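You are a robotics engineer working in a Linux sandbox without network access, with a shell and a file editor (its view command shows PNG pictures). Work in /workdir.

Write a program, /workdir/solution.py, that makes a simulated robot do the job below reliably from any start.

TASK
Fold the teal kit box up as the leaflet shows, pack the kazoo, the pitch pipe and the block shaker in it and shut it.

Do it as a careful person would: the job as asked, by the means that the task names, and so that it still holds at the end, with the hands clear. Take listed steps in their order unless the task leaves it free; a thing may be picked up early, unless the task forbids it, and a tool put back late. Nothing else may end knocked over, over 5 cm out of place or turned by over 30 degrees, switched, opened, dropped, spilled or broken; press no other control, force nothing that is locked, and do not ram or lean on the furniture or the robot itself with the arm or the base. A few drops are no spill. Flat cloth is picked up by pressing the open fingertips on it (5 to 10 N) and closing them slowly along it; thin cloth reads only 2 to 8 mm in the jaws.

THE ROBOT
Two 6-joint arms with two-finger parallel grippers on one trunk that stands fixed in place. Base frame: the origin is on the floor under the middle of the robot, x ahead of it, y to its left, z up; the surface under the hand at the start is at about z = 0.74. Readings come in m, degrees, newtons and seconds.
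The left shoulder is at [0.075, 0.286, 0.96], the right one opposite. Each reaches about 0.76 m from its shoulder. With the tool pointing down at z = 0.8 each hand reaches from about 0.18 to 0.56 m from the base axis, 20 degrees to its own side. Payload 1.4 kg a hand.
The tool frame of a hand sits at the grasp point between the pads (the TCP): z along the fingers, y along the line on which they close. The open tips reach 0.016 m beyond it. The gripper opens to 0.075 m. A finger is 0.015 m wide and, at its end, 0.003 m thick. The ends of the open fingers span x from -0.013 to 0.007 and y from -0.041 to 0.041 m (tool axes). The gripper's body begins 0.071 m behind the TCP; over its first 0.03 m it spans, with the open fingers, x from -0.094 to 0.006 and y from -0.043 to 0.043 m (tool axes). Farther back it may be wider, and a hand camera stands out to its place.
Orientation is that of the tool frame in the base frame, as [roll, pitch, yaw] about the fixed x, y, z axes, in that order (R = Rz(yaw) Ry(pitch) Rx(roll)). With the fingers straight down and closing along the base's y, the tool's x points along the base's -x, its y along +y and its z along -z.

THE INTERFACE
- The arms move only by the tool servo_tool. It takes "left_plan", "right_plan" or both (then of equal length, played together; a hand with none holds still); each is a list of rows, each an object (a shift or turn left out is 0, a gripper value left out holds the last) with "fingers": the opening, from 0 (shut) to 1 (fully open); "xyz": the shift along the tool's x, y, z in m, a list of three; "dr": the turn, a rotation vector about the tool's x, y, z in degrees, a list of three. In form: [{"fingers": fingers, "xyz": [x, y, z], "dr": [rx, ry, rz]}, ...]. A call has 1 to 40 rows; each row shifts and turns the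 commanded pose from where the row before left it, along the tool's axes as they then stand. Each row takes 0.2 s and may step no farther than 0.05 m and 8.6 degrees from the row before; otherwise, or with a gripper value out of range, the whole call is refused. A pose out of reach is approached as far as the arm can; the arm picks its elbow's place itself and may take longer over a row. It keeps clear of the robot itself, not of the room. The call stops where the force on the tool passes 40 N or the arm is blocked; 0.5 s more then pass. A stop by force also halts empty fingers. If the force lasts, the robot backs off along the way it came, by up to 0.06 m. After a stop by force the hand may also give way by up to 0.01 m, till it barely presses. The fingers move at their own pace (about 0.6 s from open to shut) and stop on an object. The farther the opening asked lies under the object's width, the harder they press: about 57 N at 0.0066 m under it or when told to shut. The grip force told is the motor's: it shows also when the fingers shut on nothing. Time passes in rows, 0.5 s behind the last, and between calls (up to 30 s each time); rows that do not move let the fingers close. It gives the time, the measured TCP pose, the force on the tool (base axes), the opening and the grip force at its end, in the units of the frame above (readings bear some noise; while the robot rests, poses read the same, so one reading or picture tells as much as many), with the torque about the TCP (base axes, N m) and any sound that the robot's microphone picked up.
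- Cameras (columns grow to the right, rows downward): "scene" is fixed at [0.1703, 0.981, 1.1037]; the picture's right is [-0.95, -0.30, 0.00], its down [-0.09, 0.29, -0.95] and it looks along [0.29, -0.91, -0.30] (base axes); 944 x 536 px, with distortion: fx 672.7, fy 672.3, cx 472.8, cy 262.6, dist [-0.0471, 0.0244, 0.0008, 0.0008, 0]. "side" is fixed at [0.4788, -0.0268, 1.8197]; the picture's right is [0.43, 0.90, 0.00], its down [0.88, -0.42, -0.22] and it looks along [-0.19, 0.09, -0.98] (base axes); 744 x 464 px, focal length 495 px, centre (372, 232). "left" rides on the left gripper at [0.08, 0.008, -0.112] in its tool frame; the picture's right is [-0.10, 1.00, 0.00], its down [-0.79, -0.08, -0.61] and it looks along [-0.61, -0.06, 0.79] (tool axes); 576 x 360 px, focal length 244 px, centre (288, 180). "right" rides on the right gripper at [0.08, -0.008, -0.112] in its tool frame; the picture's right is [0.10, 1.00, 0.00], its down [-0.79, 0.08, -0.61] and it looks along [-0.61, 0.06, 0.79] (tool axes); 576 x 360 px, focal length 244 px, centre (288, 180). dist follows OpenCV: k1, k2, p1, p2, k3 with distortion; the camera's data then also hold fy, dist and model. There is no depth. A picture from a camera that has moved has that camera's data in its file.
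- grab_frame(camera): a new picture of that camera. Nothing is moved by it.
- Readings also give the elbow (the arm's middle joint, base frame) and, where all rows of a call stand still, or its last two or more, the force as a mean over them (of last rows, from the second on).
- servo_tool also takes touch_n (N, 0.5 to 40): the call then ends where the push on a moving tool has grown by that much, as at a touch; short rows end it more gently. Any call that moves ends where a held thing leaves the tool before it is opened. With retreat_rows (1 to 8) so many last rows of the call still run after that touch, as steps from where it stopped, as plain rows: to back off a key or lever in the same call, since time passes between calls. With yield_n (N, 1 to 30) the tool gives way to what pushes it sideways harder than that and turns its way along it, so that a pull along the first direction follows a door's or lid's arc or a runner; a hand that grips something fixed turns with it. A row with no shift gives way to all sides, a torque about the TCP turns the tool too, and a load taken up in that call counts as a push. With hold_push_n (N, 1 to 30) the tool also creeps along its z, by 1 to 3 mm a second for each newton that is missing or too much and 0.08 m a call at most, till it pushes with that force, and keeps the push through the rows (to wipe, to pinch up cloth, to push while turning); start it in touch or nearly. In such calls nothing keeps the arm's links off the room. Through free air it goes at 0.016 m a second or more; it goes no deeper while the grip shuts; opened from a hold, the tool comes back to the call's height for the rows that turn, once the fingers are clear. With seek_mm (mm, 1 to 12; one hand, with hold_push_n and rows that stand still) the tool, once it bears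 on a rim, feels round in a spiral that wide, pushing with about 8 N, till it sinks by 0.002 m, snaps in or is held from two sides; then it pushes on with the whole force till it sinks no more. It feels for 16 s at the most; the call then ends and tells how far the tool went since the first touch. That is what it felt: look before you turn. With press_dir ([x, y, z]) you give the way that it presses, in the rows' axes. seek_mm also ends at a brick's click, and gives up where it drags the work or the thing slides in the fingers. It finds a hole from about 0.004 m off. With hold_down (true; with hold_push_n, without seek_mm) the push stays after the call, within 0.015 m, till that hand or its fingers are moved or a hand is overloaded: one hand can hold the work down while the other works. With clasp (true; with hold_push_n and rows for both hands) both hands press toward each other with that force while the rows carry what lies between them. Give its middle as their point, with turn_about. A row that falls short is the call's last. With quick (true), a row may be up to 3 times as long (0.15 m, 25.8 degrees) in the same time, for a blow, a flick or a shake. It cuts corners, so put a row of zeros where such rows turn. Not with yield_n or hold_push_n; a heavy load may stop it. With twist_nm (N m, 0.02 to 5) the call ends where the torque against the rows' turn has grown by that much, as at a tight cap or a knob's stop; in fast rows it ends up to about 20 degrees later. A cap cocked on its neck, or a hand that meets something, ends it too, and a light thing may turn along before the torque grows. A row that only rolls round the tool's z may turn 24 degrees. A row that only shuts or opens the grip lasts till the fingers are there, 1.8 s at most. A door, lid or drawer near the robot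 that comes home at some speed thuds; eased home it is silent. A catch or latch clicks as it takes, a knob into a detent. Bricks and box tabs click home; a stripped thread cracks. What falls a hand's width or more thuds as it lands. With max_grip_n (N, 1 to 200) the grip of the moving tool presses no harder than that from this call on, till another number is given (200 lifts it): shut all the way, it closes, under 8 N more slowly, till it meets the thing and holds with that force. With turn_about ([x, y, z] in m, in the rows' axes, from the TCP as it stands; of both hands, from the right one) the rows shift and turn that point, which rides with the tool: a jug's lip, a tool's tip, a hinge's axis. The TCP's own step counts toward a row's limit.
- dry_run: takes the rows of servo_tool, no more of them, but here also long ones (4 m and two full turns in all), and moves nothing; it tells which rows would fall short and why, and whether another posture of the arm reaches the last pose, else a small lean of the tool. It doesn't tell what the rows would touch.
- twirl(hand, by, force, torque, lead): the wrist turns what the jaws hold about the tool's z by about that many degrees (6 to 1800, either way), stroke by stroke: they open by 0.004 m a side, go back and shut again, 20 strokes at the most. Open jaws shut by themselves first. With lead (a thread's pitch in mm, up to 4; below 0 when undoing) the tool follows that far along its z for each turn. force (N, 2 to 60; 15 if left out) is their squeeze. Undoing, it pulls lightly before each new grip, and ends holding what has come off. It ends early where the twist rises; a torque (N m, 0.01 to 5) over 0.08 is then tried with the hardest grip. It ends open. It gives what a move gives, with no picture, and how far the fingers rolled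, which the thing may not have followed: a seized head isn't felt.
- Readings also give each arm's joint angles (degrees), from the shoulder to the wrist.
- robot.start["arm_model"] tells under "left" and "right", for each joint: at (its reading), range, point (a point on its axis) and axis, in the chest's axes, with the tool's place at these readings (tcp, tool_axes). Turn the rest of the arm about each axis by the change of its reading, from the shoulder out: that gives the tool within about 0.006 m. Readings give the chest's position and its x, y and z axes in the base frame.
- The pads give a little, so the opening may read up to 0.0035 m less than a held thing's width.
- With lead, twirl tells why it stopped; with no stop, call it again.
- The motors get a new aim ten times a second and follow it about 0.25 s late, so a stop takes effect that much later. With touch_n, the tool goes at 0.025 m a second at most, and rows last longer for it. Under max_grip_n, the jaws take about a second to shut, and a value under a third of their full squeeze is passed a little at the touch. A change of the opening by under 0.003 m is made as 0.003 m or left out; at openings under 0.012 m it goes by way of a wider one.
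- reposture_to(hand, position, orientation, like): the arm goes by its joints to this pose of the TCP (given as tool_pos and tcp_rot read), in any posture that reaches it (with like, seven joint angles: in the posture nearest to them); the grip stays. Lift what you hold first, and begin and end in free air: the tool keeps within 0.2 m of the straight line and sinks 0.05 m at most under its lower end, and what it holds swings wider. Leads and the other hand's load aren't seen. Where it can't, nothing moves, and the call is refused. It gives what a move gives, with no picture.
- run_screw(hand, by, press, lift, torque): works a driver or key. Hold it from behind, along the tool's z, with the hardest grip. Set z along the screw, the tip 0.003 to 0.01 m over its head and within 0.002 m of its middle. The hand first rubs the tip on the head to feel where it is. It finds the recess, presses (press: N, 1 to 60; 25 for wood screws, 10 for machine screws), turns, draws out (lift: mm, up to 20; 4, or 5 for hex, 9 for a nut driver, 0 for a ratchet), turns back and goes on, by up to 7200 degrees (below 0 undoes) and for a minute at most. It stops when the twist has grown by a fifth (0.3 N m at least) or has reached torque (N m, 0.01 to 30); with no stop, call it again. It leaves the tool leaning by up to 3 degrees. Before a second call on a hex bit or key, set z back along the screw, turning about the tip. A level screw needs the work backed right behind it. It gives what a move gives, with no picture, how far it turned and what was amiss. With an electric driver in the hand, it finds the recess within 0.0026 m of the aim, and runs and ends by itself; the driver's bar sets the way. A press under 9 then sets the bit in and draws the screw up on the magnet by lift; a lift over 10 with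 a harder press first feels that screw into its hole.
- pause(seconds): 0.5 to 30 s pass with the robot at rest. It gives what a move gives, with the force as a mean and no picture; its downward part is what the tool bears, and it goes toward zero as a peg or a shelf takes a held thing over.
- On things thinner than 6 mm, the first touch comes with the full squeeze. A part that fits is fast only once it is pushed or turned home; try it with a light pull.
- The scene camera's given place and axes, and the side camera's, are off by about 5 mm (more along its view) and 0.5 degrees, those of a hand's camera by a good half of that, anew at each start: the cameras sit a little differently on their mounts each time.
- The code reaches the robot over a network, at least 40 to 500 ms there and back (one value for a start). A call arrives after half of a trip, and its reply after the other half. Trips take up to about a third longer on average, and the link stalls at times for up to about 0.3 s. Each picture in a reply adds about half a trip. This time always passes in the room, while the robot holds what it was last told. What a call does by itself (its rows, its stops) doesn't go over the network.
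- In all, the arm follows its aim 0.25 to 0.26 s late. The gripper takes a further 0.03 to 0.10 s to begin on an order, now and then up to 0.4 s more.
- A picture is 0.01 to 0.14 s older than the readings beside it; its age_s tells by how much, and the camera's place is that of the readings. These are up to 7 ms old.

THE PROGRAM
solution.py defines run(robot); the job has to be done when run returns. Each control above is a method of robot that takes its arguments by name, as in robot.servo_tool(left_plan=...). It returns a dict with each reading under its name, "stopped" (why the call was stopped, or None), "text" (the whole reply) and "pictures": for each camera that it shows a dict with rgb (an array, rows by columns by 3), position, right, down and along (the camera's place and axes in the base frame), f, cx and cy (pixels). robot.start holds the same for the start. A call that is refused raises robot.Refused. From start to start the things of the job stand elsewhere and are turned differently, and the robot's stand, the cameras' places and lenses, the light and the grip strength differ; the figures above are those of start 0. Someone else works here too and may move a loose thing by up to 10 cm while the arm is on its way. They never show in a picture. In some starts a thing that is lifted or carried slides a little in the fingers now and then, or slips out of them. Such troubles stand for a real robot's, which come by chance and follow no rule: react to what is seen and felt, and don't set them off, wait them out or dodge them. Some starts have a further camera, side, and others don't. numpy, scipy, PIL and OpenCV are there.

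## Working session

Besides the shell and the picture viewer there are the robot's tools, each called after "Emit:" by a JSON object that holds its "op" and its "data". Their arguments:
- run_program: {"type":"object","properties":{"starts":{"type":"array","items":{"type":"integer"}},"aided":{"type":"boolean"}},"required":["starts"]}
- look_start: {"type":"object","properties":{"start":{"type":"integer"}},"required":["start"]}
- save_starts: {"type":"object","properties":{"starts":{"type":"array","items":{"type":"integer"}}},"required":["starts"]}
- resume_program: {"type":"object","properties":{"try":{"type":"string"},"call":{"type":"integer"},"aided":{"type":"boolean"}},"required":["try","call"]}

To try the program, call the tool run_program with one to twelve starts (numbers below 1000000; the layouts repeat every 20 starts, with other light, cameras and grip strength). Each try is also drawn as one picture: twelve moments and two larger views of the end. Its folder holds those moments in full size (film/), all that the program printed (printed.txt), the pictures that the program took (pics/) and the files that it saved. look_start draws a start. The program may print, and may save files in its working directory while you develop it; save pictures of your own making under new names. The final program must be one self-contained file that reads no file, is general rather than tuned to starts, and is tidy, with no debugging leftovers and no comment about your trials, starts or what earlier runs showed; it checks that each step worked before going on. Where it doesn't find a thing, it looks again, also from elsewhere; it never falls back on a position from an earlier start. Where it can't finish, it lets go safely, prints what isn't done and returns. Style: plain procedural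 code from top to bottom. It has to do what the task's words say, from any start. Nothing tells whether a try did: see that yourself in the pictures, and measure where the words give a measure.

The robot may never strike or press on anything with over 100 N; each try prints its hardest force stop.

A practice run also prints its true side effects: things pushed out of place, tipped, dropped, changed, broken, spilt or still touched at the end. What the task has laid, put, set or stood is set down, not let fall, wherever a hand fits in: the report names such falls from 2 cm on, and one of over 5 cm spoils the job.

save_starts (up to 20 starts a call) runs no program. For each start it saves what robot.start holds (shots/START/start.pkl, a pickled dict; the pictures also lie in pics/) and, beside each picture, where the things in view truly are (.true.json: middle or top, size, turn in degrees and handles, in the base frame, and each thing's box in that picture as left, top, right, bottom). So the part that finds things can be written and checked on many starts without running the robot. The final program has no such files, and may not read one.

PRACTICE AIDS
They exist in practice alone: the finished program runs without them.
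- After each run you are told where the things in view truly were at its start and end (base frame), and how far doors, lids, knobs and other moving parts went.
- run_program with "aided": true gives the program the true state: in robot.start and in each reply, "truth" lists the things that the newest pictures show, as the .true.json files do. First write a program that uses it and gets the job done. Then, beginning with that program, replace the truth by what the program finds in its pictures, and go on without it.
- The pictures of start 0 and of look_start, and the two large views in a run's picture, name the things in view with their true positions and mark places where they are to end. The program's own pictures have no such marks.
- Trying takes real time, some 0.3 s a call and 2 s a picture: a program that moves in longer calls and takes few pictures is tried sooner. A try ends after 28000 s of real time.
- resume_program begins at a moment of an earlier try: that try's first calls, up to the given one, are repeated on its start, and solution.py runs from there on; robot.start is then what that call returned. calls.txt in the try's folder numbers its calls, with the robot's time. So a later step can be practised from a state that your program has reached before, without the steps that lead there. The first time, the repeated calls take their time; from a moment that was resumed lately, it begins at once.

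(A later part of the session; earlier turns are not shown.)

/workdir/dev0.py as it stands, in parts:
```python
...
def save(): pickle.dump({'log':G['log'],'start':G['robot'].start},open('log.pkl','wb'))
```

Emit:
{"op": "run_program", "data": {"starts": [200,201,202,203,204,205,206,207,208,209]}}

```text
start 200: the program ran to its end; ended at 1848 s after 689 calls; force stops 0; side effects: none; picture: runs/110_start200/film.png
truly, at the start (base frame, m): teal kit box middle [0.45, 0.16, 0.741], turned -3.0 degrees; kazoo middle [0.48, -0.272, 0.753], turned -97.0 degrees; teal kit box inside top [0.45, 0.161, 0.743], turned -3.0 degrees; pitch pipe middle [0.27, -0.079, 0.749], turned 146.0 degrees; block shaker middle [0.498, -0.082, 0.755], turned 129.0 degrees; teal kit box left front ear middle [0.341, 0.053, 0.741], turned to -0.0 degrees (shut 90.0, open 0.0); teal kit box left side middle [0.346, 0.164, 0.741], turned to 0.0 degrees (shut 90.0, open 0.0); teal kit box front wall middle [0.445, 0.051, 0.741], turned to -0.0 degrees (shut 90.0, open 0.0); teal kit box wall top middle [0.444, 0.025, 0.741], turned to -0.0 degrees (shut 90.0, open 0.0); teal kit box left back ear middle [0.351, 0.273, 0.741], turned to 0.0 degrees (shut 90.0, open 0.0); teal kit box inner wall middle [0.442, -0.001, 0.741], turned to 0.0 degrees (shut 90.0, open 0.0); teal kit box back wall middle [0.455, 0.269, 0.741], turned to -0.0 degrees (shut 90.0, open 0.0); teal kit box right front ear middle [0.549, 0.043, 0.741], turned to -0.0 degrees (shut 90.0, open 0.0); teal kit box right side middle [0.554, 0.155, 0.741], turned to 0.0 degrees (shut 90.0, open 0.0); teal kit box left lid wing middle [0.365, 0.38, 0.741], turned to 0.0 degrees (shut 90.0, open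 0.0); teal kit box right back ear middle [0.558, 0.264, 0.741], turned to 0.0 degrees (shut 90.0, open 0.0)
truly, at the end (base frame, m): teal kit box middle [0.373, 0.046, 0.741], turned -3.0 degrees; kazoo middle [0.337, 0.057, 0.756], turned -94.0 degrees; teal kit box inside top [0.374, 0.047, 0.743], turned -3.0 degrees; pitch pipe middle [0.398, 0.005, 0.752], turned -175.0 degrees; block shaker middle [0.399, 0.079, 0.758], turned -94.0 degrees; blue patch lead middle [0.315, -0.457, 0.743]; yellow patch lead middle [0.395, -0.457, 0.743]; blue patch plug middle [0.335, -0.562, 0.747], turned 12.0 degrees; blue patch plug middle [0.295, -0.562, 0.747], turned 111.0 degrees; yellow patch plug middle [0.375, -0.562, 0.747], turned 171.0 degrees; red patch lead middle [0.475, -0.457, 0.743]; yellow patch plug middle [0.415, -0.562, 0.747], turned 14.0 degrees; red patch plug middle [0.455, -0.562, 0.747], turned 128.0 degrees; red patch plug middle [0.495, -0.562, 0.747], turned 130.0 degrees; yellow patch lead middle [0.555, -0.457, 0.743]; yellow patch plug middle [0.535, -0.562, 0.747], turned 171.0 degrees
truly, parts that move: teal kit box left front ear turns from 90 (shut) to 0 (open) degrees: -0 at the start, -0.2 to 139.8 on the way, 89.6 at the end; teal kit box left side turns from 90 (shut) to 0 (open) degrees: 0 at the start, 0 to 134.2 on the way, 89.1 at the end; teal kit box front wall turns from 90 (shut) to 0 (open) degrees: -0 at the start, -0.1 to 90.9 on the way, 89.4 at the end; teal kit box wall top turns from 90 (shut) to 0 (open) degrees: -0 at the start, -1.6 to 81.3 on the way, 81 at the end; teal kit box left back ear turns from 90 (shut) to 0 (open) degrees: 0 at the start, -0.2 to 147.6 on the way, 89.4 at the end; teal kit box inner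 wall turns from 90 (shut) to 0 (open) degrees: 0 at the start, 0 to 135.8 on the way, 98 at the end; teal kit box back wall turns from 90 (shut) to 0 (open) degrees: -0 at the start, -0.1 to 90.6 on the way, 87.1 at the end; teal kit box right front ear turns from 90 (shut) to 0 (open) degrees: -0 at the start, -0 to 140.7 on the way, 89.6 at the end
The box is folded, packed and shut.

start 201: the program ran to its end; ended at 2127 s after 861 calls; force stops 0; side effects: none; picture: runs/110_start201/film.png
truly, at the start (base frame, m): teal kit box middle [0.292, -0.077, 0.741], turned 6.0 degrees; kazoo middle [0.223, -0.314, 0.753], turned -73.0 degrees; teal kit box inside top [0.291, -0.076, 0.743], turned 6.0 degrees; pitch pipe middle [0.321, -0.317, 0.749], turned 89.0 degrees; block shaker middle [0.429, -0.406, 0.755], turned 8.0 degrees; teal kit box back wall middle [0.28, 0.031, 0.741], turned to -0.0 degrees (shut 90.0, open 0.0); teal kit box left back ear middle [0.177, 0.02, 0.741], turned to 0.0 degrees (shut 90.0, open 0.0); teal kit box left side middle [0.188, -0.088, 0.741], turned to 0.0 degrees (shut 90.0, open 0.0); teal kit box right back ear middle [0.384, 0.041, 0.741], turned to 0.0 degrees (shut 90.0, open 0.0); teal kit box right side middle [0.395, -0.067, 0.741], turned to 0.0 degrees (shut 90.0, open 0.0); teal kit box inner wall middle [0.308, -0.237, 0.741], turned to 0.0 degrees (shut 90.0, open 0.0); teal kit box lid middle [0.269, 0.135, 0.741], turned to 0.0 degrees (shut 90.0, open 0.0); teal kit box wall top middle [0.306, -0.212, 0.741], turned to -0.0 degrees (shut 90.0, open 0.0); teal kit box left lid wing middle [0.175, 0.128, 0.741], turned to 0.0 degrees (shut 90.0, open 0.0); teal kit box left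 front ear middle [0.2, -0.199, 0.741], turned to -0.0 degrees (shut 90.0, open 0.0); teal kit box front wall middle [0.303, -0.186, 0.741], turned to -0.0 degrees (shut 90.0, open 0.0)
truly, at the end (base frame, m): teal kit box middle [0.373, 0.055, 0.741], turned -2.0 degrees; kazoo middle [0.333, 0.054, 0.756], turned 90.0 degrees; pitch pipe middle [0.397, 0.01, 0.752], turned 176.0 degrees; block shaker middle [0.397, 0.093, 0.758], turned 88.0 degrees; yellow patch lead middle [0.295, -0.607, 0.743]; red patch lead middle [0.375, -0.607, 0.743]; blue patch lead middle [0.216, -0.607, 0.743]; yellow patch lead middle [0.455, -0.606, 0.743]; teal kit box left back ear middle [0.319, 0.14, 0.764], turned to 89.3 degrees (shut 90.0, open 0.0); teal kit box back wall middle [0.376, 0.142, 0.764], turned to 87.1 degrees (shut 90.0, open 0.0); yellow patch plug middle [0.315, -0.712, 0.747], turned 14.0 degrees; red patch plug middle [0.355, -0.712, 0.747], turned 128.0 degrees; yellow patch plug middle [0.275, -0.712, 0.747], turned 171.0 degrees; teal kit box right back ear middle [0.432, 0.136, 0.764], turned to 89.4 degrees (shut 90.0, open 0.0); red patch plug middle [0.395, -0.712, 0.747], turned 130.0 degrees; blue patch plug middle [0.235, -0.712, 0.747], turned 12.0 degrees
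truly, parts that move: teal kit box back wall turns from 90 (shut) to 0 (open) degrees: -0 at the start, -0.1 to 90.6 on the way, 87.1 at the end; teal kit box left back ear turns from 90 (shut) to 0 (open) degrees: 0 at the start, -0.1 to 141.9 on the way, 89.3 at the end; teal kit box left side turns from 90 (shut) to 0 (open) degrees: 0 at the start, 0 to 132.5 on the way, 89.1 at the end; teal kit box right back ear turns from 90 (shut) to 0 (open) degrees: 0 at the start, 0 to 149.9 on the way, 89.4 at the end; teal kit box right side turns from 90 (shut) to 0 (open) degrees: 0 at the start, 0 to 128.3 on the way, 90.1 at the end; teal kit box inner wall turns from 90 (shut) to 0 (open) degrees: 0 at the start, 0 to 126.3 on the way, 99.4 at the end; teal kit box lid turns from 90 (shut) to 0 (open) degrees: 0 at the start, 0 to 92.4 on the way, 92.4 at the end; teal kit box wall top turns from 90 (shut) to 0 (open) degrees: -0 at the start, -1.6 to 80.1 on the way, 79.6 at the end
Trying to crease the inner wall: the box has slid from its place.
The box is folded, packed and shut.

start 202: the program ran to its end; ended at 1806 s after 699 calls; force stops 0; side effects: none; picture: runs/110_start202/film.png
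truly, at the start (base frame, m): teal kit box middle [0.378, 0.158, 0.741], turned 11.0 degrees; kazoo middle [0.453, -0.155, 0.753], turned -132.0 degrees; teal kit box inside top [0.378, 0.16, 0.743], turned 11.0 degrees; pitch pipe middle [0.569, -0.071, 0.749], turned 15.0 degrees; block shaker middle [0.473, -0.062, 0.755], turned 17.0 degrees; teal kit box back wall middle [0.358, 0.265, 0.741], turned to -0.0 degrees (shut 90.0, open 0.0); teal kit box left side middle [0.276, 0.139, 0.741], turned to 0.0 degrees (shut 90.0, open 0.0); teal kit box left back ear middle [0.256, 0.246, 0.741], turned to 0.0 degrees (shut 90.0, open 0.0); teal kit box right side middle [0.481, 0.177, 0.741], turned to 0.0 degrees (shut 90.0, open 0.0); teal kit box right back ear middle [0.46, 0.284, 0.741], turned to 0.0 degrees (shut 90.0, open 0.0); teal kit box front wall middle [0.399, 0.051, 0.741], turned to -0.0 degrees (shut 90.0, open 0.0); teal kit box lid middle [0.339, 0.368, 0.741], turned to 0.0 degrees (shut 90.0, open 0.0); teal kit box left front ear middle [0.297, 0.029, 0.741], turned to -0.0 degrees (shut 90.0, open 0.0); teal kit box left lid wing middle [0.246, 0.353, 0.741], turned to 0.0 degrees (shut 90.0, open 0.0); teal kit box wall top middle [0.403, 0.025, 0.741], turned to -0.0 degrees (shut 90.0, open 0.0); teal kit box right front ear middle [0.501, 0.068, 0.741], turned to -0.0 degrees (shut 90.0, open 0.0)
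truly, at the end (base frame, m): teal kit box middle [0.375, 0.045, 0.741], turned -3.0 degrees; kazoo middle [0.336, 0.055, 0.756], turned -92.0 degrees; teal kit box inside top [0.375, 0.047, 0.743], turned -3.0 degrees; pitch pipe middle [0.398, 0.005, 0.752], turned 78.0 degrees; block shaker middle [0.4, 0.072, 0.758], turned 88.0 degrees; blue patch lead middle [0.366, -0.457, 0.743]; yellow patch lead middle [0.445, -0.456, 0.743]; blue patch plug middle [0.345, -0.562, 0.747], turned 111.0 degrees; blue patch plug middle [0.385, -0.562, 0.747], turned 12.0 degrees; yellow patch plug middle [0.425, -0.562, 0.747], turned 171.0 degrees; yellow patch plug middle [0.465, -0.562, 0.747], turned 14.0 degrees; red patch lead middle [0.525, -0.457, 0.743]; red patch plug middle [0.505, -0.562, 0.747], turned 128.0 degrees; teal kit box left back ear middle [0.323, 0.131, 0.764], turned to 89.3 degrees (shut 90.0, open 0.0); red patch plug middle [0.545, -0.562, 0.747], turned 130.0 degrees; teal kit box back wall middle [0.38, 0.133, 0.764], turned to 87.1 degrees (shut 90.0, open 0.0)
truly, parts that move: teal kit box back wall turns from 90 (shut) to 0 (open) degrees: -0 at the start, -0.2 to 90.6 on the way, 87.1 at the end; teal kit box left side turns from 90 (shut) to 0 (open) degrees: 0 at the start, 0 to 129.9 on the way, 89.1 at the end; teal kit box left back ear turns from 90 (shut) to 0 (open) degrees: 0 at the start, -1.6 to 147.3 on the way, 89.3 at the end; teal kit box right side turns from 90 (shut) to 0 (open) degrees: 0 at the start, 0 to 128.6 on the way, 89.1 at the end; teal kit box right back ear turns from 90 (shut) to 0 (open) degrees: 0 at the start, 0 to 142.9 on the way, 89.3 at the end; teal kit box front wall turns from 90 (shut) to 0 (open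) degrees: -0 at the start, -0.1 to 91.3 on the way, 89.4 at the end; teal kit box lid turns from 90 (shut) to 0 (open) degrees: 0 at the start, -0.1 to 92.3 on the way, 92.3 at the end; teal kit box left front ear turns from 90 (shut) to 0 (open) degrees: -0 at the start, -0 to 137.3 on the way, 89.6 at the end
The box is folded, packed and shut.

start 203: the program ran to its end; ended at 1787 s after 734 calls; force stops 0; side effects: none; picture: runs/110_start203/film.png
truly, at the start (base frame, m): teal kit box middle [0.302, 0.08, 0.741], turned 4.0 degrees; kazoo middle [0.207, -0.195, 0.753], turned -138.0 degrees; teal kit box inside top [0.302, 0.082, 0.743], turned 4.0 degrees; pitch pipe middle [0.566, -0.137, 0.749], turned -70.0 degrees; block shaker middle [0.337, -0.183, 0.755], turned -142.0 degrees; teal kit box right side middle [0.406, 0.088, 0.741], turned to 0.0 degrees (shut 90.0, open 0.0); teal kit box front wall middle [0.311, -0.029, 0.741], turned to -0.0 degrees (shut 90.0, open 0.0); teal kit box inner wall middle [0.315, -0.08, 0.741], turned to 0.0 degrees (shut 90.0, open 0.0); teal kit box back wall middle [0.294, 0.189, 0.741], turned to -0.0 degrees (shut 90.0, open 0.0); teal kit box left side middle [0.199, 0.072, 0.741], turned to 0.0 degrees (shut 90.0, open 0.0); teal kit box wall top middle [0.313, -0.055, 0.741], turned to -0.0 degrees (shut 90.0, open 0.0); teal kit box right back ear middle [0.398, 0.196, 0.741], turned to 0.0 degrees (shut 90.0, open 0.0); teal kit box right front ear middle [0.415, -0.023, 0.741], turned to -0.0 degrees (shut 90.0, open 0.0); teal kit box left back ear middle [0.191, 0.181, 0.741], turned to 0.0 degrees (shut 90.0, open 0.0); teal kit box left front ear middle [0.207, -0.039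, 0.741], turned to -0.0 degrees (shut 90.0, open 0.0); leaflet middle [0.579, 0.168, 0.873], turned -92.0 degrees
truly, at the end (base frame, m): teal kit box middle [0.371, 0.046, 0.741], turned -2.0 degrees; kazoo middle [0.332, 0.052, 0.756], turned -93.0 degrees; teal kit box inside top [0.371, 0.048, 0.743], turned -2.0 degrees; pitch pipe middle [0.392, 0.006, 0.752], turned 0.0 degrees; block shaker middle [0.395, 0.078, 0.758], turned -93.0 degrees; yellow patch lead middle [0.295, -0.507, 0.743]; red patch lead middle [0.375, -0.507, 0.743]; blue patch lead middle [0.215, -0.507, 0.743]; yellow patch lead middle [0.455, -0.507, 0.743]; yellow patch plug middle [0.315, -0.612, 0.747], turned 14.0 degrees; red patch plug middle [0.355, -0.612, 0.747], turned 128.0 degrees; yellow patch plug middle [0.275, -0.612, 0.747], turned 171.0 degrees; red patch plug middle [0.395, -0.612, 0.747], turned 130.0 degrees; blue patch plug middle [0.235, -0.612, 0.747], turned 12.0 degrees; yellow patch plug middle [0.435, -0.612, 0.747], turned 171.0 degrees; yellow patch plug middle [0.475, -0.612, 0.747], turned 14.0 degrees
truly, parts that move: teal kit box right side turns from 90 (shut) to 0 (open) degrees: 0 at the start, 0 to 133.8 on the way, 89.7 at the end; teal kit box front wall turns from 90 (shut) to 0 (open) degrees: -0 at the start, -0.1 to 90.7 on the way, 89.4 at the end; teal kit box inner wall turns from 90 (shut) to 0 (open) degrees: 0 at the start, 0 to 123.2 on the way, 98.5 at the end; teal kit box back wall turns from 90 (shut) to 0 (open) degrees: -0 at the start, -0.1 to 90.6 on the way, 87.1 at the end; teal kit box left side turns from 90 (shut) to 0 (open) degrees: 0 at the start, 0 to 134 on the way, 89.1 at the end; teal kit box wall top turns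 from 90 (shut) to 0 (open) degrees: -0 at the start, -1.9 to 80.8 on the way, 80.5 at the end; teal kit box right back ear turns from 90 (shut) to 0 (open) degrees: 0 at the start, 0 to 145.7 on the way, 89.4 at the end; teal kit box right front ear turns from 90 (shut) to 0 (open) degrees: -0 at the start, -0 to 145.7 on the way, 89.6 at the end
The box is folded, packed and shut.

start 204: the program ran to its end; ended at 1847 s after 666 calls; force stops 0; side effects: none; picture: runs/110_start204/film.png
truly, at the start (base frame, m): teal kit box middle [0.391, 0.055, 0.741], turned 30.0 degrees; kazoo middle [0.284, -0.3, 0.753], turned 66.0 degrees; teal kit box inside top [0.39, 0.056, 0.743], turned 30.0 degrees; pitch pipe middle [0.558, -0.14, 0.749], turned 61.0 degrees; block shaker middle [0.508, -0.235, 0.755], turned 60.0 degrees; teal kit box left back ear middle [0.246, 0.096, 0.741], turned to 0.0 degrees (shut 90.0, open 0.0); teal kit box left side middle [0.301, 0.002, 0.741], turned to 0.0 degrees (shut 90.0, open 0.0); teal kit box back wall middle [0.335, 0.149, 0.741], turned to -0.0 degrees (shut 90.0, open 0.0); teal kit box left lid wing middle [0.2, 0.194, 0.741], turned to 0.0 degrees (shut 90.0, open 0.0); teal kit box left front ear middle [0.358, -0.094, 0.741], turned to -0.0 degrees (shut 90.0, open 0.0); teal kit box lid middle [0.283, 0.239, 0.741], turned to 0.0 degrees (shut 90.0, open 0.0); teal kit box front wall middle [0.446, -0.039, 0.741], turned to -0.0 degrees (shut 90.0, open 0.0); teal kit box right back ear middle [0.425, 0.201, 0.741], turned to 0.0 degrees (shut 90.0, open 0.0); teal kit box right side middle [0.48, 0.108, 0.741], turned to 0.0 degrees (shut 90.0, open 0.0); teal kit box wall top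 middle [0.459, -0.062, 0.741], turned to -0.0 degrees (shut 90.0, open 0.0); teal kit box inner wall middle [0.472, -0.084, 0.741], turned to 0.0 degrees (shut 90.0, open 0.0)
truly, at the end (base frame, m): teal kit box middle [0.375, 0.051, 0.741], turned -2.0 degrees; kazoo middle [0.336, 0.059, 0.756], turned -92.0 degrees; pitch pipe middle [0.398, 0.009, 0.752], turned 131.0 degrees; block shaker middle [0.399, 0.081, 0.758], turned 87.0 degrees; blue patch lead middle [0.315, -0.507, 0.743]; yellow patch lead middle [0.395, -0.507, 0.743]; red patch lead middle [0.475, -0.507, 0.743]; blue patch plug middle [0.335, -0.612, 0.747], turned 12.0 degrees; blue patch plug middle [0.295, -0.612, 0.747], turned 111.0 degrees; yellow patch plug middle [0.375, -0.612, 0.747], turned 171.0 degrees; yellow patch plug middle [0.415, -0.612, 0.747], turned 14.0 degrees; red patch plug middle [0.455, -0.612, 0.747], turned 128.0 degrees; yellow patch lead middle [0.555, -0.507, 0.743]; red patch plug middle [0.495, -0.612, 0.747], turned 130.0 degrees; teal kit box left back ear middle [0.321, 0.137, 0.764], turned to 89.3 degrees (shut 90.0, open 0.0); teal kit box back wall middle [0.378, 0.139, 0.764], turned to 87.1 degrees (shut 90.0, open 0.0)
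truly, parts that move: teal kit box left back ear turns from 90 (shut) to 0 (open) degrees: 0 at the start, -1 to 143.4 on the way, 89.3 at the end; teal kit box left side turns from 90 (shut) to 0 (open) degrees: 0 at the start, 0 to 134.7 on the way, 89.1 at the end; teal kit box back wall turns from 90 (shut) to 0 (open) degrees: -0 at the start, -0.1 to 90.6 on the way, 87.1 at the end; teal kit box left lid wing turns from 90 (shut) to 0 (open) degrees: 0 at the start, 0 to 155.1 on the way, 91.9 at the end; teal kit box left front ear turns from 90 (shut) to 0 (open) degrees: -0 at the start, -1.1 to 138.9 on the way, 89.6 at the end; teal kit box lid turns from 90 (shut) to 0 (open) degrees: 0 at the start, 0 to 92.2 on the way, 92.2 at the end; teal kit box front wall turns from 90 (shut) to 0 (open) degrees: -0 at the start, -0.1 to 90.8 on the way, 89.4 at the end; teal kit box right back ear turns from 90 (shut) to 0 (open) degrees: 0 at the start, 0 to 149 on the way, 89.3 at the end
The box is folded, packed and shut.

start 205: the program ran to its end; ended at 1992 s after 786 calls; force stops 0; side effects: none; picture: runs/110_start205/film.png
truly, at the start (base frame, m): teal kit box middle [0.29, 0.202, 0.741], turned 29.0 degrees; kazoo middle [0.502, -0.172, 0.753], turned -157.0 degrees; teal kit box inside top [0.289, 0.204, 0.743], turned 29.0 degrees; pitch pipe middle [0.234, -0.122, 0.749], turned 150.0 degrees; block shaker middle [0.548, -0.045, 0.755], turned -26.0 degrees; teal kit box left front ear middle [0.253, 0.054, 0.741], turned to -0.0 degrees (shut 90.0, open 0.0); teal kit box front wall middle [0.343, 0.107, 0.741], turned to -0.0 degrees (shut 90.0, open 0.0); teal kit box left side middle [0.199, 0.152, 0.741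], turned to 0.0 degrees (shut 90.0, open 0.0); teal kit box wall top middle [0.355, 0.084, 0.741], turned to -0.0 degrees (shut 90.0, open 0.0); teal kit box right side middle [0.381, 0.253, 0.741], turned to 0.0 degrees (shut 90.0, open 0.0); teal kit box inner wall middle [0.368, 0.062, 0.741], turned to 0.0 degrees (shut 90.0, open 0.0); teal kit box back wall middle [0.237, 0.298, 0.741], turned to -0.0 degrees (shut 90.0, open 0.0); teal kit box right front ear middle [0.435, 0.155, 0.741], turned to -0.0 degrees (shut 90.0, open 0.0); teal kit box left back ear middle [0.147, 0.247, 0.741], turned to 0.0 degrees (shut 90.0, open 0.0); teal kit box right back ear middle [0.329, 0.348, 0.741], turned to 0.0 degrees (shut 90.0, open 0.0); teal kit box lid middle [0.187, 0.389, 0.741], turned to -0.0 degrees (shut 90.0, open 0.0)
truly, at the end (base frame, m): teal kit box middle [0.381, 0.05, 0.741], turned -3.0 degrees; kazoo middle [0.342, 0.053, 0.756], turned -93.0 degrees; teal kit box inside top [0.381, 0.052, 0.743], turned -3.0 degrees; block shaker middle [0.408, 0.078, 0.758], turned 86.0 degrees; yellow patch lead middle [0.345, -0.407, 0.743]; blue patch lead middle [0.266, -0.407, 0.743]; yellow patch plug middle [0.325, -0.512, 0.747], turned 171.0 degrees; blue patch plug middle [0.285, -0.512, 0.747], turned 12.0 degrees; yellow patch plug middle [0.365, -0.512, 0.747], turned 14.0 degrees; blue patch plug middle [0.245, -0.512, 0.747], turned 111.0 degrees; red patch lead middle [0.425, -0.407, 0.743]; red patch plug middle [0.405, -0.512, 0.747], turned 128.0 degrees; red patch plug middle [0.445, -0.512, 0.747], turned 130.0 degrees; yellow patch plug middle [0.485, -0.512, 0.747], turned 171.0 degrees; yellow patch lead middle [0.505, -0.406,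 0.743]; yellow patch plug middle [0.525, -0.512, 0.747], turned 14.0 degrees
truly, parts that move: teal kit box left front ear turns from 90 (shut) to 0 (open) degrees: -0 at the start, -0.3 to 140 on the way, 89.6 at the end; teal kit box front wall turns from 90 (shut) to 0 (open) degrees: -0 at the start, -0.1 to 90.7 on the way, 89.5 at the end; teal kit box left side turns from 90 (shut) to 0 (open) degrees: 0 at the start, 0 to 134.2 on the way, 89 at the end; teal kit box wall top turns from 90 (shut) to 0 (open) degrees: -0 at the start, -1.7 to 80 on the way, 79.3 at the end; teal kit box right side turns from 90 (shut) to 0 (open) degrees: 0 at the start, 0 to 130.2 on the way, 90 at the end; teal kit box inner wall turns from 90 (shut) to 0 (open) degrees: 0 at the start, 0 to 125.2 on the way, 99.7 at the end; teal kit box back wall turns from 90 (shut) to 0 (open) degrees: -0 at the start, -0.2 to 90.6 on the way, 87.1 at the end; teal kit box right front ear turns from 90 (shut) to 0 (open) degrees: -0 at the start, -0 to 142.6 on the way, 89.6 at the end
Trying to pack the instruments: the fingers missed the block shaker.
The box is folded, packed and shut.

start 206: the program ran to its end; ended at 2065 s after 828 calls; force stops 0; side effects: none; picture: runs/110_start206/film.png
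truly, at the start (base frame, m): teal kit box middle [0.482, 0.163, 0.741], turned 24.0 degrees; kazoo middle [0.415, -0.082, 0.753], turned -4.0 degrees; teal kit box inside top [0.482, 0.164, 0.743], turned 24.0 degrees; pitch pipe middle [0.545, -0.192, 0.749], turned -105.0 degrees; block shaker middle [0.706, -0.078, 0.755], turned 180.0 degrees; teal kit box left side middle [0.387, 0.12, 0.741], turned to 0.0 degrees (shut 90.0, open 0.0); teal kit box left back ear middle [0.343, 0.219, 0.741], turned to 0.0 degrees (shut 90.0, open 0.0); teal kit box left front ear middle [0.433, 0.018, 0.741], turned to -0.0 degrees (shut 90.0, open 0.0); teal kit box back wall middle [0.437, 0.262, 0.741], turned to -0.0 degrees (shut 90.0, open 0.0); teal kit box left lid wing middle [0.307, 0.321, 0.741], turned to 0.0 degrees (shut 90.0, open 0.0); teal kit box front wall middle [0.527, 0.063, 0.741], turned to -0.0 degrees (shut 90.0, open 0.0); teal kit box wall top middle [0.538, 0.039, 0.741], turned to -0.0 degrees (shut 90.0, open 0.0); teal kit box lid middle [0.395, 0.357, 0.741], turned to 0.0 degrees (shut 90.0, open 0.0); teal kit box inner wall middle [0.548, 0.016, 0.741], turned to 0.0 degrees (shut 90.0, open 0.0); teal kit box right side middle [0.577, 0.206, 0.741], turned to 0.0 degrees (shut 90.0, open 0.0); teal kit box right back ear middle [0.532, 0.304, 0.741], turned to 0.0 degrees (shut 90.0, open 0.0)
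truly, at the end (base frame, m): teal kit box middle [0.374, 0.047, 0.741], turned -3.0 degrees; kazoo middle [0.338, 0.039, 0.756], turned 87.0 degrees; teal kit box inside top [0.374, 0.048, 0.743], turned -3.0 degrees; pitch pipe middle [0.399, 0.009, 0.752], turned -30.0 degrees; block shaker middle [0.401, 0.079, 0.758], turned -93.0 degrees; blue patch lead middle [0.415, -0.457, 0.743]; blue patch plug middle [0.395, -0.562, 0.747], turned 111.0 degrees; blue patch plug middle [0.435, -0.562, 0.747], turned 12.0 degrees; yellow patch lead middle [0.495, -0.457, 0.743]; yellow patch plug middle [0.475, -0.562, 0.747], turned 171.0 degrees; yellow patch plug middle [0.515, -0.562, 0.747], turned 14.0 degrees; red patch lead middle [0.575, -0.457, 0.743]; teal kit box left back ear middle [0.322, 0.133, 0.764], turned to 89.4 degrees (shut 90.0, open 0.0); teal kit box back wall middle [0.379, 0.134, 0.764], turned to 87.1 degrees (shut 90.0, open 0.0); red patch plug middle [0.555, -0.562, 0.747], turned 128.0 degrees; teal kit box right back ear middle [0.435, 0.127, 0.764], turned to 89.4 degrees (shut 90.0, open 0.0)
truly, parts that move: teal kit box left side turns from 90 (shut) to 0 (open) degrees: 0 at the start, 0 to 130 on the way, 89.1 at the end; teal kit box left back ear turns from 90 (shut) to 0 (open) degrees: 0 at the start, 0 to 146.2 on the way, 89.4 at the end; teal kit box left front ear turns from 90 (shut) to 0 (open) degrees: -0 at the start, -0 to 139.9 on the way, 89.6 at the end; teal kit box back wall turns from 90 (shut) to 0 (open) degrees: -0 at the start, -0.1 to 90.6 on the way, 87.1 at the end; teal kit box left lid wing turns from 90 (shut) to 0 (open) degrees: 0 at the start, 0 to 155.8 on the way, 92.6 at the end; teal kit box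 front wall turns from 90 (shut) to 0 (open) degrees: -0 at the start, -0.1 to 90.8 on the way, 89.4 at the end; teal kit box wall top turns from 90 (shut) to 0 (open) degrees: -0 at the start, -1.6 to 80.1 on the way, 79.9 at the end; teal kit box lid turns from 90 (shut) to 0 (open) degrees: 0 at the start, -0.1 to 92.3 on the way, 92.3 at the end
Trying to make room for the folding: the fingers missed the kazoo.
The box is folded, packed and shut.

start 207: the program ran to its end; ended at 1756 s after 663 calls; force stops 0; side effects: none; picture: runs/110_start207/film.png
truly, at the start (base frame, m): teal kit box middle [0.311, 0.119, 0.741], turned -3.0 degrees; kazoo middle [0.35, -0.164, 0.753], turned -100.0 degrees; teal kit box inside top [0.311, 0.12, 0.743], turned -3.0 degrees; pitch pipe middle [0.553, -0.202, 0.749], turned 152.0 degrees; block shaker middle [0.551, -0.072, 0.755], turned -151.0 degrees; teal kit box left side middle [0.207, 0.124, 0.741], turned to 0.0 degrees (shut 90.0, open 0.0); teal kit box back wall middle [0.316, 0.228, 0.741], turned to -0.0 degrees (shut 90.0, open 0.0); teal kit box right side middle [0.415, 0.114, 0.741], turned to 0.0 degrees (shut 90.0, open 0.0); teal kit box front wall middle [0.306, 0.01, 0.741], turned to -0.0 degrees (shut 90.0, open 0.0); teal kit box wall top middle [0.304, -0.016, 0.741], turned to -0.0 degrees (shut 90.0, open 0.0); teal kit box inner wall middle [0.303, -0.042, 0.741], turned to 0.0 degrees (shut 90.0, open 0.0); teal kit box left back ear middle [0.212, 0.232, 0.741], turned to 0.0 degrees (shut 90.0, open 0.0); teal kit box right back ear middle [0.42, 0.222, 0.741], turned to 0.0 degrees (shut 90.0, open 0.0); teal kit box left front ear middle [0.202, 0.012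, 0.741], turned to -0.0 degrees (shut 90.0, open 0.0); teal kit box right front ear middle [0.41, 0.002, 0.741], turned to -0.0 degrees (shut 90.0, open 0.0); teal kit box lid middle [0.321, 0.332, 0.741], turned to 0.0 degrees (shut 90.0, open 0.0)
truly, at the end (base frame, m): teal kit box middle [0.375, 0.045, 0.741], turned -1.0 degrees; kazoo middle [0.336, 0.054, 0.756], turned -91.0 degrees; pitch pipe middle [0.399, 0.002, 0.752], turned -131.0 degrees; block shaker middle [0.398, 0.073, 0.758], turned -92.0 degrees; yellow patch lead middle [0.345, -0.457, 0.743]; blue patch lead middle [0.265, -0.457, 0.743]; red patch lead middle [0.425, -0.457, 0.743]; yellow patch plug middle [0.325, -0.562, 0.747], turned 171.0 degrees; blue patch plug middle [0.285, -0.562, 0.747], turned 12.0 degrees; yellow patch plug middle [0.365, -0.562, 0.747], turned 14.0 degrees; red patch plug middle [0.405, -0.562, 0.747], turned 128.0 degrees; red patch plug middle [0.445, -0.562, 0.747], turned 130.0 degrees; yellow patch lead middle [0.505, -0.457, 0.743]; yellow patch plug middle [0.485, -0.562, 0.747], turned 171.0 degrees; yellow patch plug middle [0.525, -0.562, 0.747], turned 14.0 degrees; teal kit box left back ear middle [0.32, 0.13, 0.764], turned to 89.3 degrees (shut 90.0, open 0.0)
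truly, parts that move: teal kit box left side turns from 90 (shut) to 0 (open) degrees: 0 at the start, 0 to 134.3 on the way, 89.1 at the end; teal kit box back wall turns from 90 (shut) to 0 (open) degrees: -0 at the start, -0.1 to 90.6 on the way, 87.2 at the end; teal kit box right side turns from 90 (shut) to 0 (open) degrees: 0 at the start, 0 to 134.1 on the way, 89.1 at the end; teal kit box front wall turns from 90 (shut) to 0 (open) degrees: -0 at the start, -0.1 to 90.7 on the way, 89.4 at the end; teal kit box wall top turns from 90 (shut) to 0 (open) degrees: -0 at the start, -1.6 to 80.4 on the way, 80.1 at the end; teal kit box inner wall turns from 90 (shut) to 0 (open) degrees: 0 at the start, 0 to 129.5 on the way, 98.9 at the end; teal kit box left back ear turns from 90 (shut) to 0 (open) degrees: 0 at the start, -0.3 to 143.2 on the way, 89.3 at the end; teal kit box right back ear turns from 90 (shut) to 0 (open) degrees: 0 at the start, -0.1 to 145.1 on the way, 89.4 at the end
The box is folded, packed and shut.

start 208: the program ran to its end; ended at 2025 s after 766 calls; force stops 0; side effects: none; picture: runs/110_start208/film.png
truly, at the start (base frame, m): teal kit box middle [0.433, 0.174, 0.741], turned -3.0 degrees; kazoo middle [0.333, -0.059, 0.753], turned 142.0 degrees; teal kit box inside top [0.433, 0.176, 0.743], turned -3.0 degrees; pitch pipe middle [0.451, -0.118, 0.749], turned -1.0 degrees; block shaker middle [0.588, -0.124, 0.755], turned -3.0 degrees; teal kit box left side middle [0.329, 0.18, 0.741], turned to 0.0 degrees (shut 90.0, open 0.0); blue patch lead middle [0.365, -0.457, 0.743]; teal kit box left front ear middle [0.323, 0.068, 0.741], turned to -0.0 degrees (shut 90.0, open 0.0);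 blue patch plug middle [0.345, -0.562, 0.747], turned 111.0 degrees; teal kit box left back ear middle [0.335, 0.288, 0.741], turned to 0.0 degrees (shut 90.0, open 0.0); blue patch plug middle [0.385, -0.562, 0.747], turned 12.0 degrees; teal kit box front wall middle [0.427, 0.065, 0.741], turned to -0.0 degrees (shut 90.0, open 0.0); yellow patch lead middle [0.445, -0.457, 0.743]; teal kit box wall top middle [0.426, 0.039, 0.741], turned to -0.0 degrees (shut 90.0, open 0.0); yellow patch plug middle [0.425, -0.562, 0.747], turned 171.0 degrees; teal kit box back wall middle [0.439, 0.283, 0.741], turned to -0.0 degrees (shut 90.0, open 0.0)
truly, at the end (base frame, m): teal kit box middle [0.379, 0.049, 0.741], turned -3.0 degrees; kazoo middle [0.34, 0.054, 0.756], turned -92.0 degrees; teal kit box inside top [0.379, 0.051, 0.743], turned -3.0 degrees; pitch pipe middle [0.403, 0.009, 0.752], turned 71.0 degrees; block shaker middle [0.404, 0.078, 0.758], turned 87.0 degrees; blue patch lead middle [0.365, -0.457, 0.743]; yellow patch lead middle [0.445, -0.457, 0.743]; blue patch plug middle [0.345, -0.562, 0.747], turned 111.0 degrees; blue patch plug middle [0.385, -0.562, 0.747], turned 12.0 degrees; yellow patch plug middle [0.425, -0.562, 0.747], turned 171.0 degrees; yellow patch plug middle [0.465, -0.562, 0.747], turned 14.0 degrees; red patch lead middle [0.525, -0.457, 0.743]; red patch plug middle [0.505, -0.562, 0.747], turned 128.0 degrees; red patch plug middle [0.545, -0.562, 0.747], turned 130.0 degrees; teal kit box left back ear middle [0.327, 0.135, 0.764], turned to 89.3 degrees (shut 90.0, open 0.0); teal kit box back wall middle [0.384, 0.137, 0.764], turned to 87.1 degrees (shut 90.0, open 0.0)
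truly, parts that move: teal kit box left side turns from 90 (shut) to 0 (open) degrees: 0 at the start, 0 to 131.5 on the way, 89 at the end; teal kit box left front ear turns from 90 (shut) to 0 (open) degrees: -0 at the start, -0 to 140.7 on the way, 89.6 at the end; teal kit box left back ear turns from 90 (shut) to 0 (open) degrees: 0 at the start, 0 to 147.4 on the way, 89.3 at the end; teal kit box front wall turns from 90 (shut) to 0 (open) degrees: -0 at the start, -0.1 to 91.2 on the way, 89.4 at the end; teal kit box wall top turns from 90 (shut) to 0 (open) degrees: -0 at the start, -1.7 to 80.5 on the way, 80.1 at the end; teal kit box back wall turns from 90 (shut) to 0 (open) degrees: -0 at the start, -0.1 to 90.6 on the way, 87.1 at the end; teal kit box inner wall turns from 90 (shut) to 0 (open) degrees: 0 at the start, 0 to 123.9 on the way, 98.9 at the end; teal kit box right back ear turns from 90 (shut) to 0 (open) degrees: 0 at the start, 0 to 146.6 on the way, 89.4 at the end
The box is folded, packed and shut.

start 209: the program ran to its end; ended at 2013 s after 724 calls; force stops 0; side effects: none; picture: runs/110_start209/film.png
truly, at the start (base frame, m): teal kit box middle [0.392, -0.092, 0.741], turned -8.0 degrees; kazoo middle [0.24, -0.278, 0.753], turned 141.0 degrees; teal kit box inside top [0.393, -0.09, 0.743], turned -8.0 degrees; pitch pipe middle [0.529, -0.315, 0.749], turned 5.0 degrees; block shaker middle [0.327, -0.362, 0.755], turned -92.0 degrees; teal kit box left back ear middle [0.304, 0.03, 0.741], turned to 0.0 degrees (shut 90.0, open 0.0); teal kit box left side middle [0.289, -0.078, 0.741], turned to 0.0 degrees (shut 90.0, open 0.0); teal kit box back wall middle [0.407, 0.016, 0.741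], turned to -0.0 degrees (shut 90.0, open 0.0); teal kit box left lid wing middle [0.328, 0.135, 0.741], turned to 0.0 degrees (shut 90.0, open 0.0); blue patch lead middle [0.265, -0.557, 0.743]; yellow patch lead middle [0.345, -0.557, 0.743]; teal kit box lid middle [0.421, 0.119, 0.741], turned to 0.0 degrees (shut 90.0, open 0.0); teal kit box inner wall middle [0.371, -0.251, 0.741], turned to 0.0 degrees (shut 90.0, open 0.0); teal kit box left front ear middle [0.274, -0.189, 0.741], turned to -0.0 degrees (shut 90.0, open 0.0); red patch lead middle [0.425, -0.557, 0.743]; teal kit box wall top middle [0.374, -0.226, 0.741], turned to -0.0 degrees (shut 90.0, open 0.0)
truly, at the end (base frame, m): teal kit box middle [0.375, 0.049, 0.741], turned -5.0 degrees; kazoo middle [0.337, 0.059, 0.756], turned -96.0 degrees; teal kit box inside top [0.375, 0.05, 0.743], turned -5.0 degrees; pitch pipe middle [0.397, 0.006, 0.752], turned 92.0 degrees; yellow patch lead middle [0.345, -0.557, 0.743]; blue patch lead middle [0.265, -0.557, 0.743]; red patch lead middle [0.425, -0.557, 0.743]; yellow patch lead middle [0.505, -0.557, 0.743]; yellow patch plug middle [0.325, -0.662, 0.747], turned 171.0 degrees; blue patch plug middle [0.285, -0.662, 0.747], turned 12.0 degrees; yellow patch plug middle [0.365, -0.662, 0.747], turned 14.0 degrees; blue patch plug middle [0.245, -0.662, 0.747], turned 111.0 degrees; red patch plug middle [0.405, -0.662, 0.747], turned 128.0 degrees; teal kit box left back ear middle [0.326, 0.136, 0.764], turned to 89.4 degrees (shut 90.0, open 0.0); red patch plug middle [0.445, -0.662, 0.747], turned 130.0 degrees; teal kit box back wall middle [0.382, 0.136, 0.764], turned to 87.1 degrees (shut 90.0, open 0.0)
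truly, parts that move: teal kit box left back ear turns from 90 (shut) to 0 (open) degrees: 0 at the start, -0.2 to 155.5 on the way, 89.4 at the end; teal kit box left side turns from 90 (shut) to 0 (open) degrees: 0 at the start, 0 to 129.8 on the way, 89 at the end; teal kit box back wall turns from 90 (shut) to 0 (open) degrees: -0 at the start, -0.1 to 90.7 on the way, 87.1 at the end; teal kit box left lid wing turns from 90 (shut) to 0 (open) degrees: 0 at the start, 0 to 153.6 on the way, 91.2 at the end; teal kit box lid turns from 90 (shut) to 0 (open) degrees: 0 at the start, -0.1 to 92.1 on the way, 92.1 at the end; teal kit box inner wall turns from 90 (shut) to 0 (open) degrees: 0 at the start, 0 to 124.7 on the way, 98.6 at the end; teal kit box left front ear turns from 90 (shut) to 0 (open) degrees: -0 at the start, -0 to 139.6 on the way, 89.6 at the end; teal kit box wall top turns from 90 (shut) to 0 (open) degrees: -0 at the start, -1.6 to 81.4 on the way, 80.4 at the end
The box is folded, packed and shut.
```

```bash
cd /workdir; ls runs/110_start205 runs/110_start205/film; ls runs/110_start205/pics | grep png | tail -12
```

```text
runs/110_start205:
calls.txt
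film
film.png
pics
printed.txt
solution.py

runs/110_start205/film:
00_0s.png
01_47s.png
02_108s.png
03_184s.png
04_295s.png
05_465s.png
06_715s.png
07_888s.png
08_1098s.png
09_1360s.png
10_1688s.png
11_1992s.png
749_right.png
753_left.png
756_right.png
792_right.png
795_left.png
797_left.png
799_left.png
802_right.png
834_right.png
837_left.png
847_right.png
851_left.png
```

View /workdir/runs/110_start205/film.png

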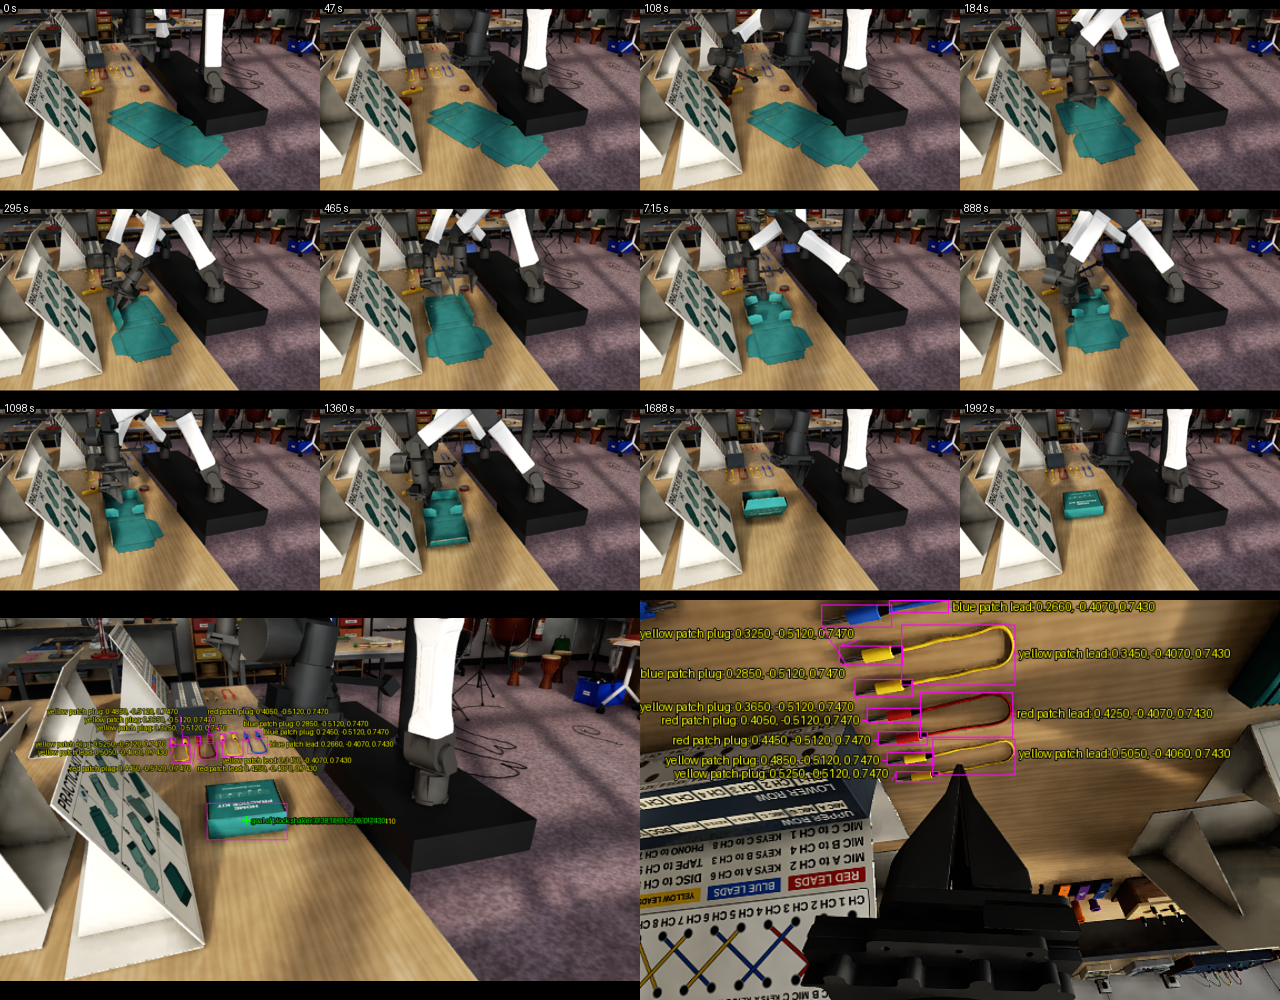

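```bash
cd /workdir && cat > my/chk.py <<'E'
import sys, glob, re, os, numpy as np
from PIL import Image, ImageDraw
rows = []
for d in sorted(glob.glob(f'/workdir/runs/{sys.argv[1]}')):
    ps = sorted(glob.glob(d + '/pics/*.png'), key=lambda p: int(os.path.basename(p).split('_')[0]))
    cams = [os.path.basename(p).split('_')[1][0] for p in ps]
    s = ''.join(cams)
    k = [m.end() for m in re.finditer('r{5,}', s)][-1] - 1
    ims = [ps[k], [p for p in ps if 'right' in p][-1], ps[-1]]
    row = Image.new('RGB', (3 * 432, 270))
    for i, p in enumerate(ims): row.paste(Image.open(p).convert('RGB').resize((432, 270), Image.LANCZOS), (i * 432, 0))
    ImageDraw.Draw(row).text((4, 4), d.split('start')[-1], fill=(255, 255, 0)); rows.append(row)
for j in range(0, len(rows), 5):
    Image.fromarray(np.vstack([np.array(r) for r in rows[j:j + 5]])).save(f'/workdir/my/chk{j // 5}.png')
E
python3 my/chk.py '110_*'
```

```text
(no output)
```

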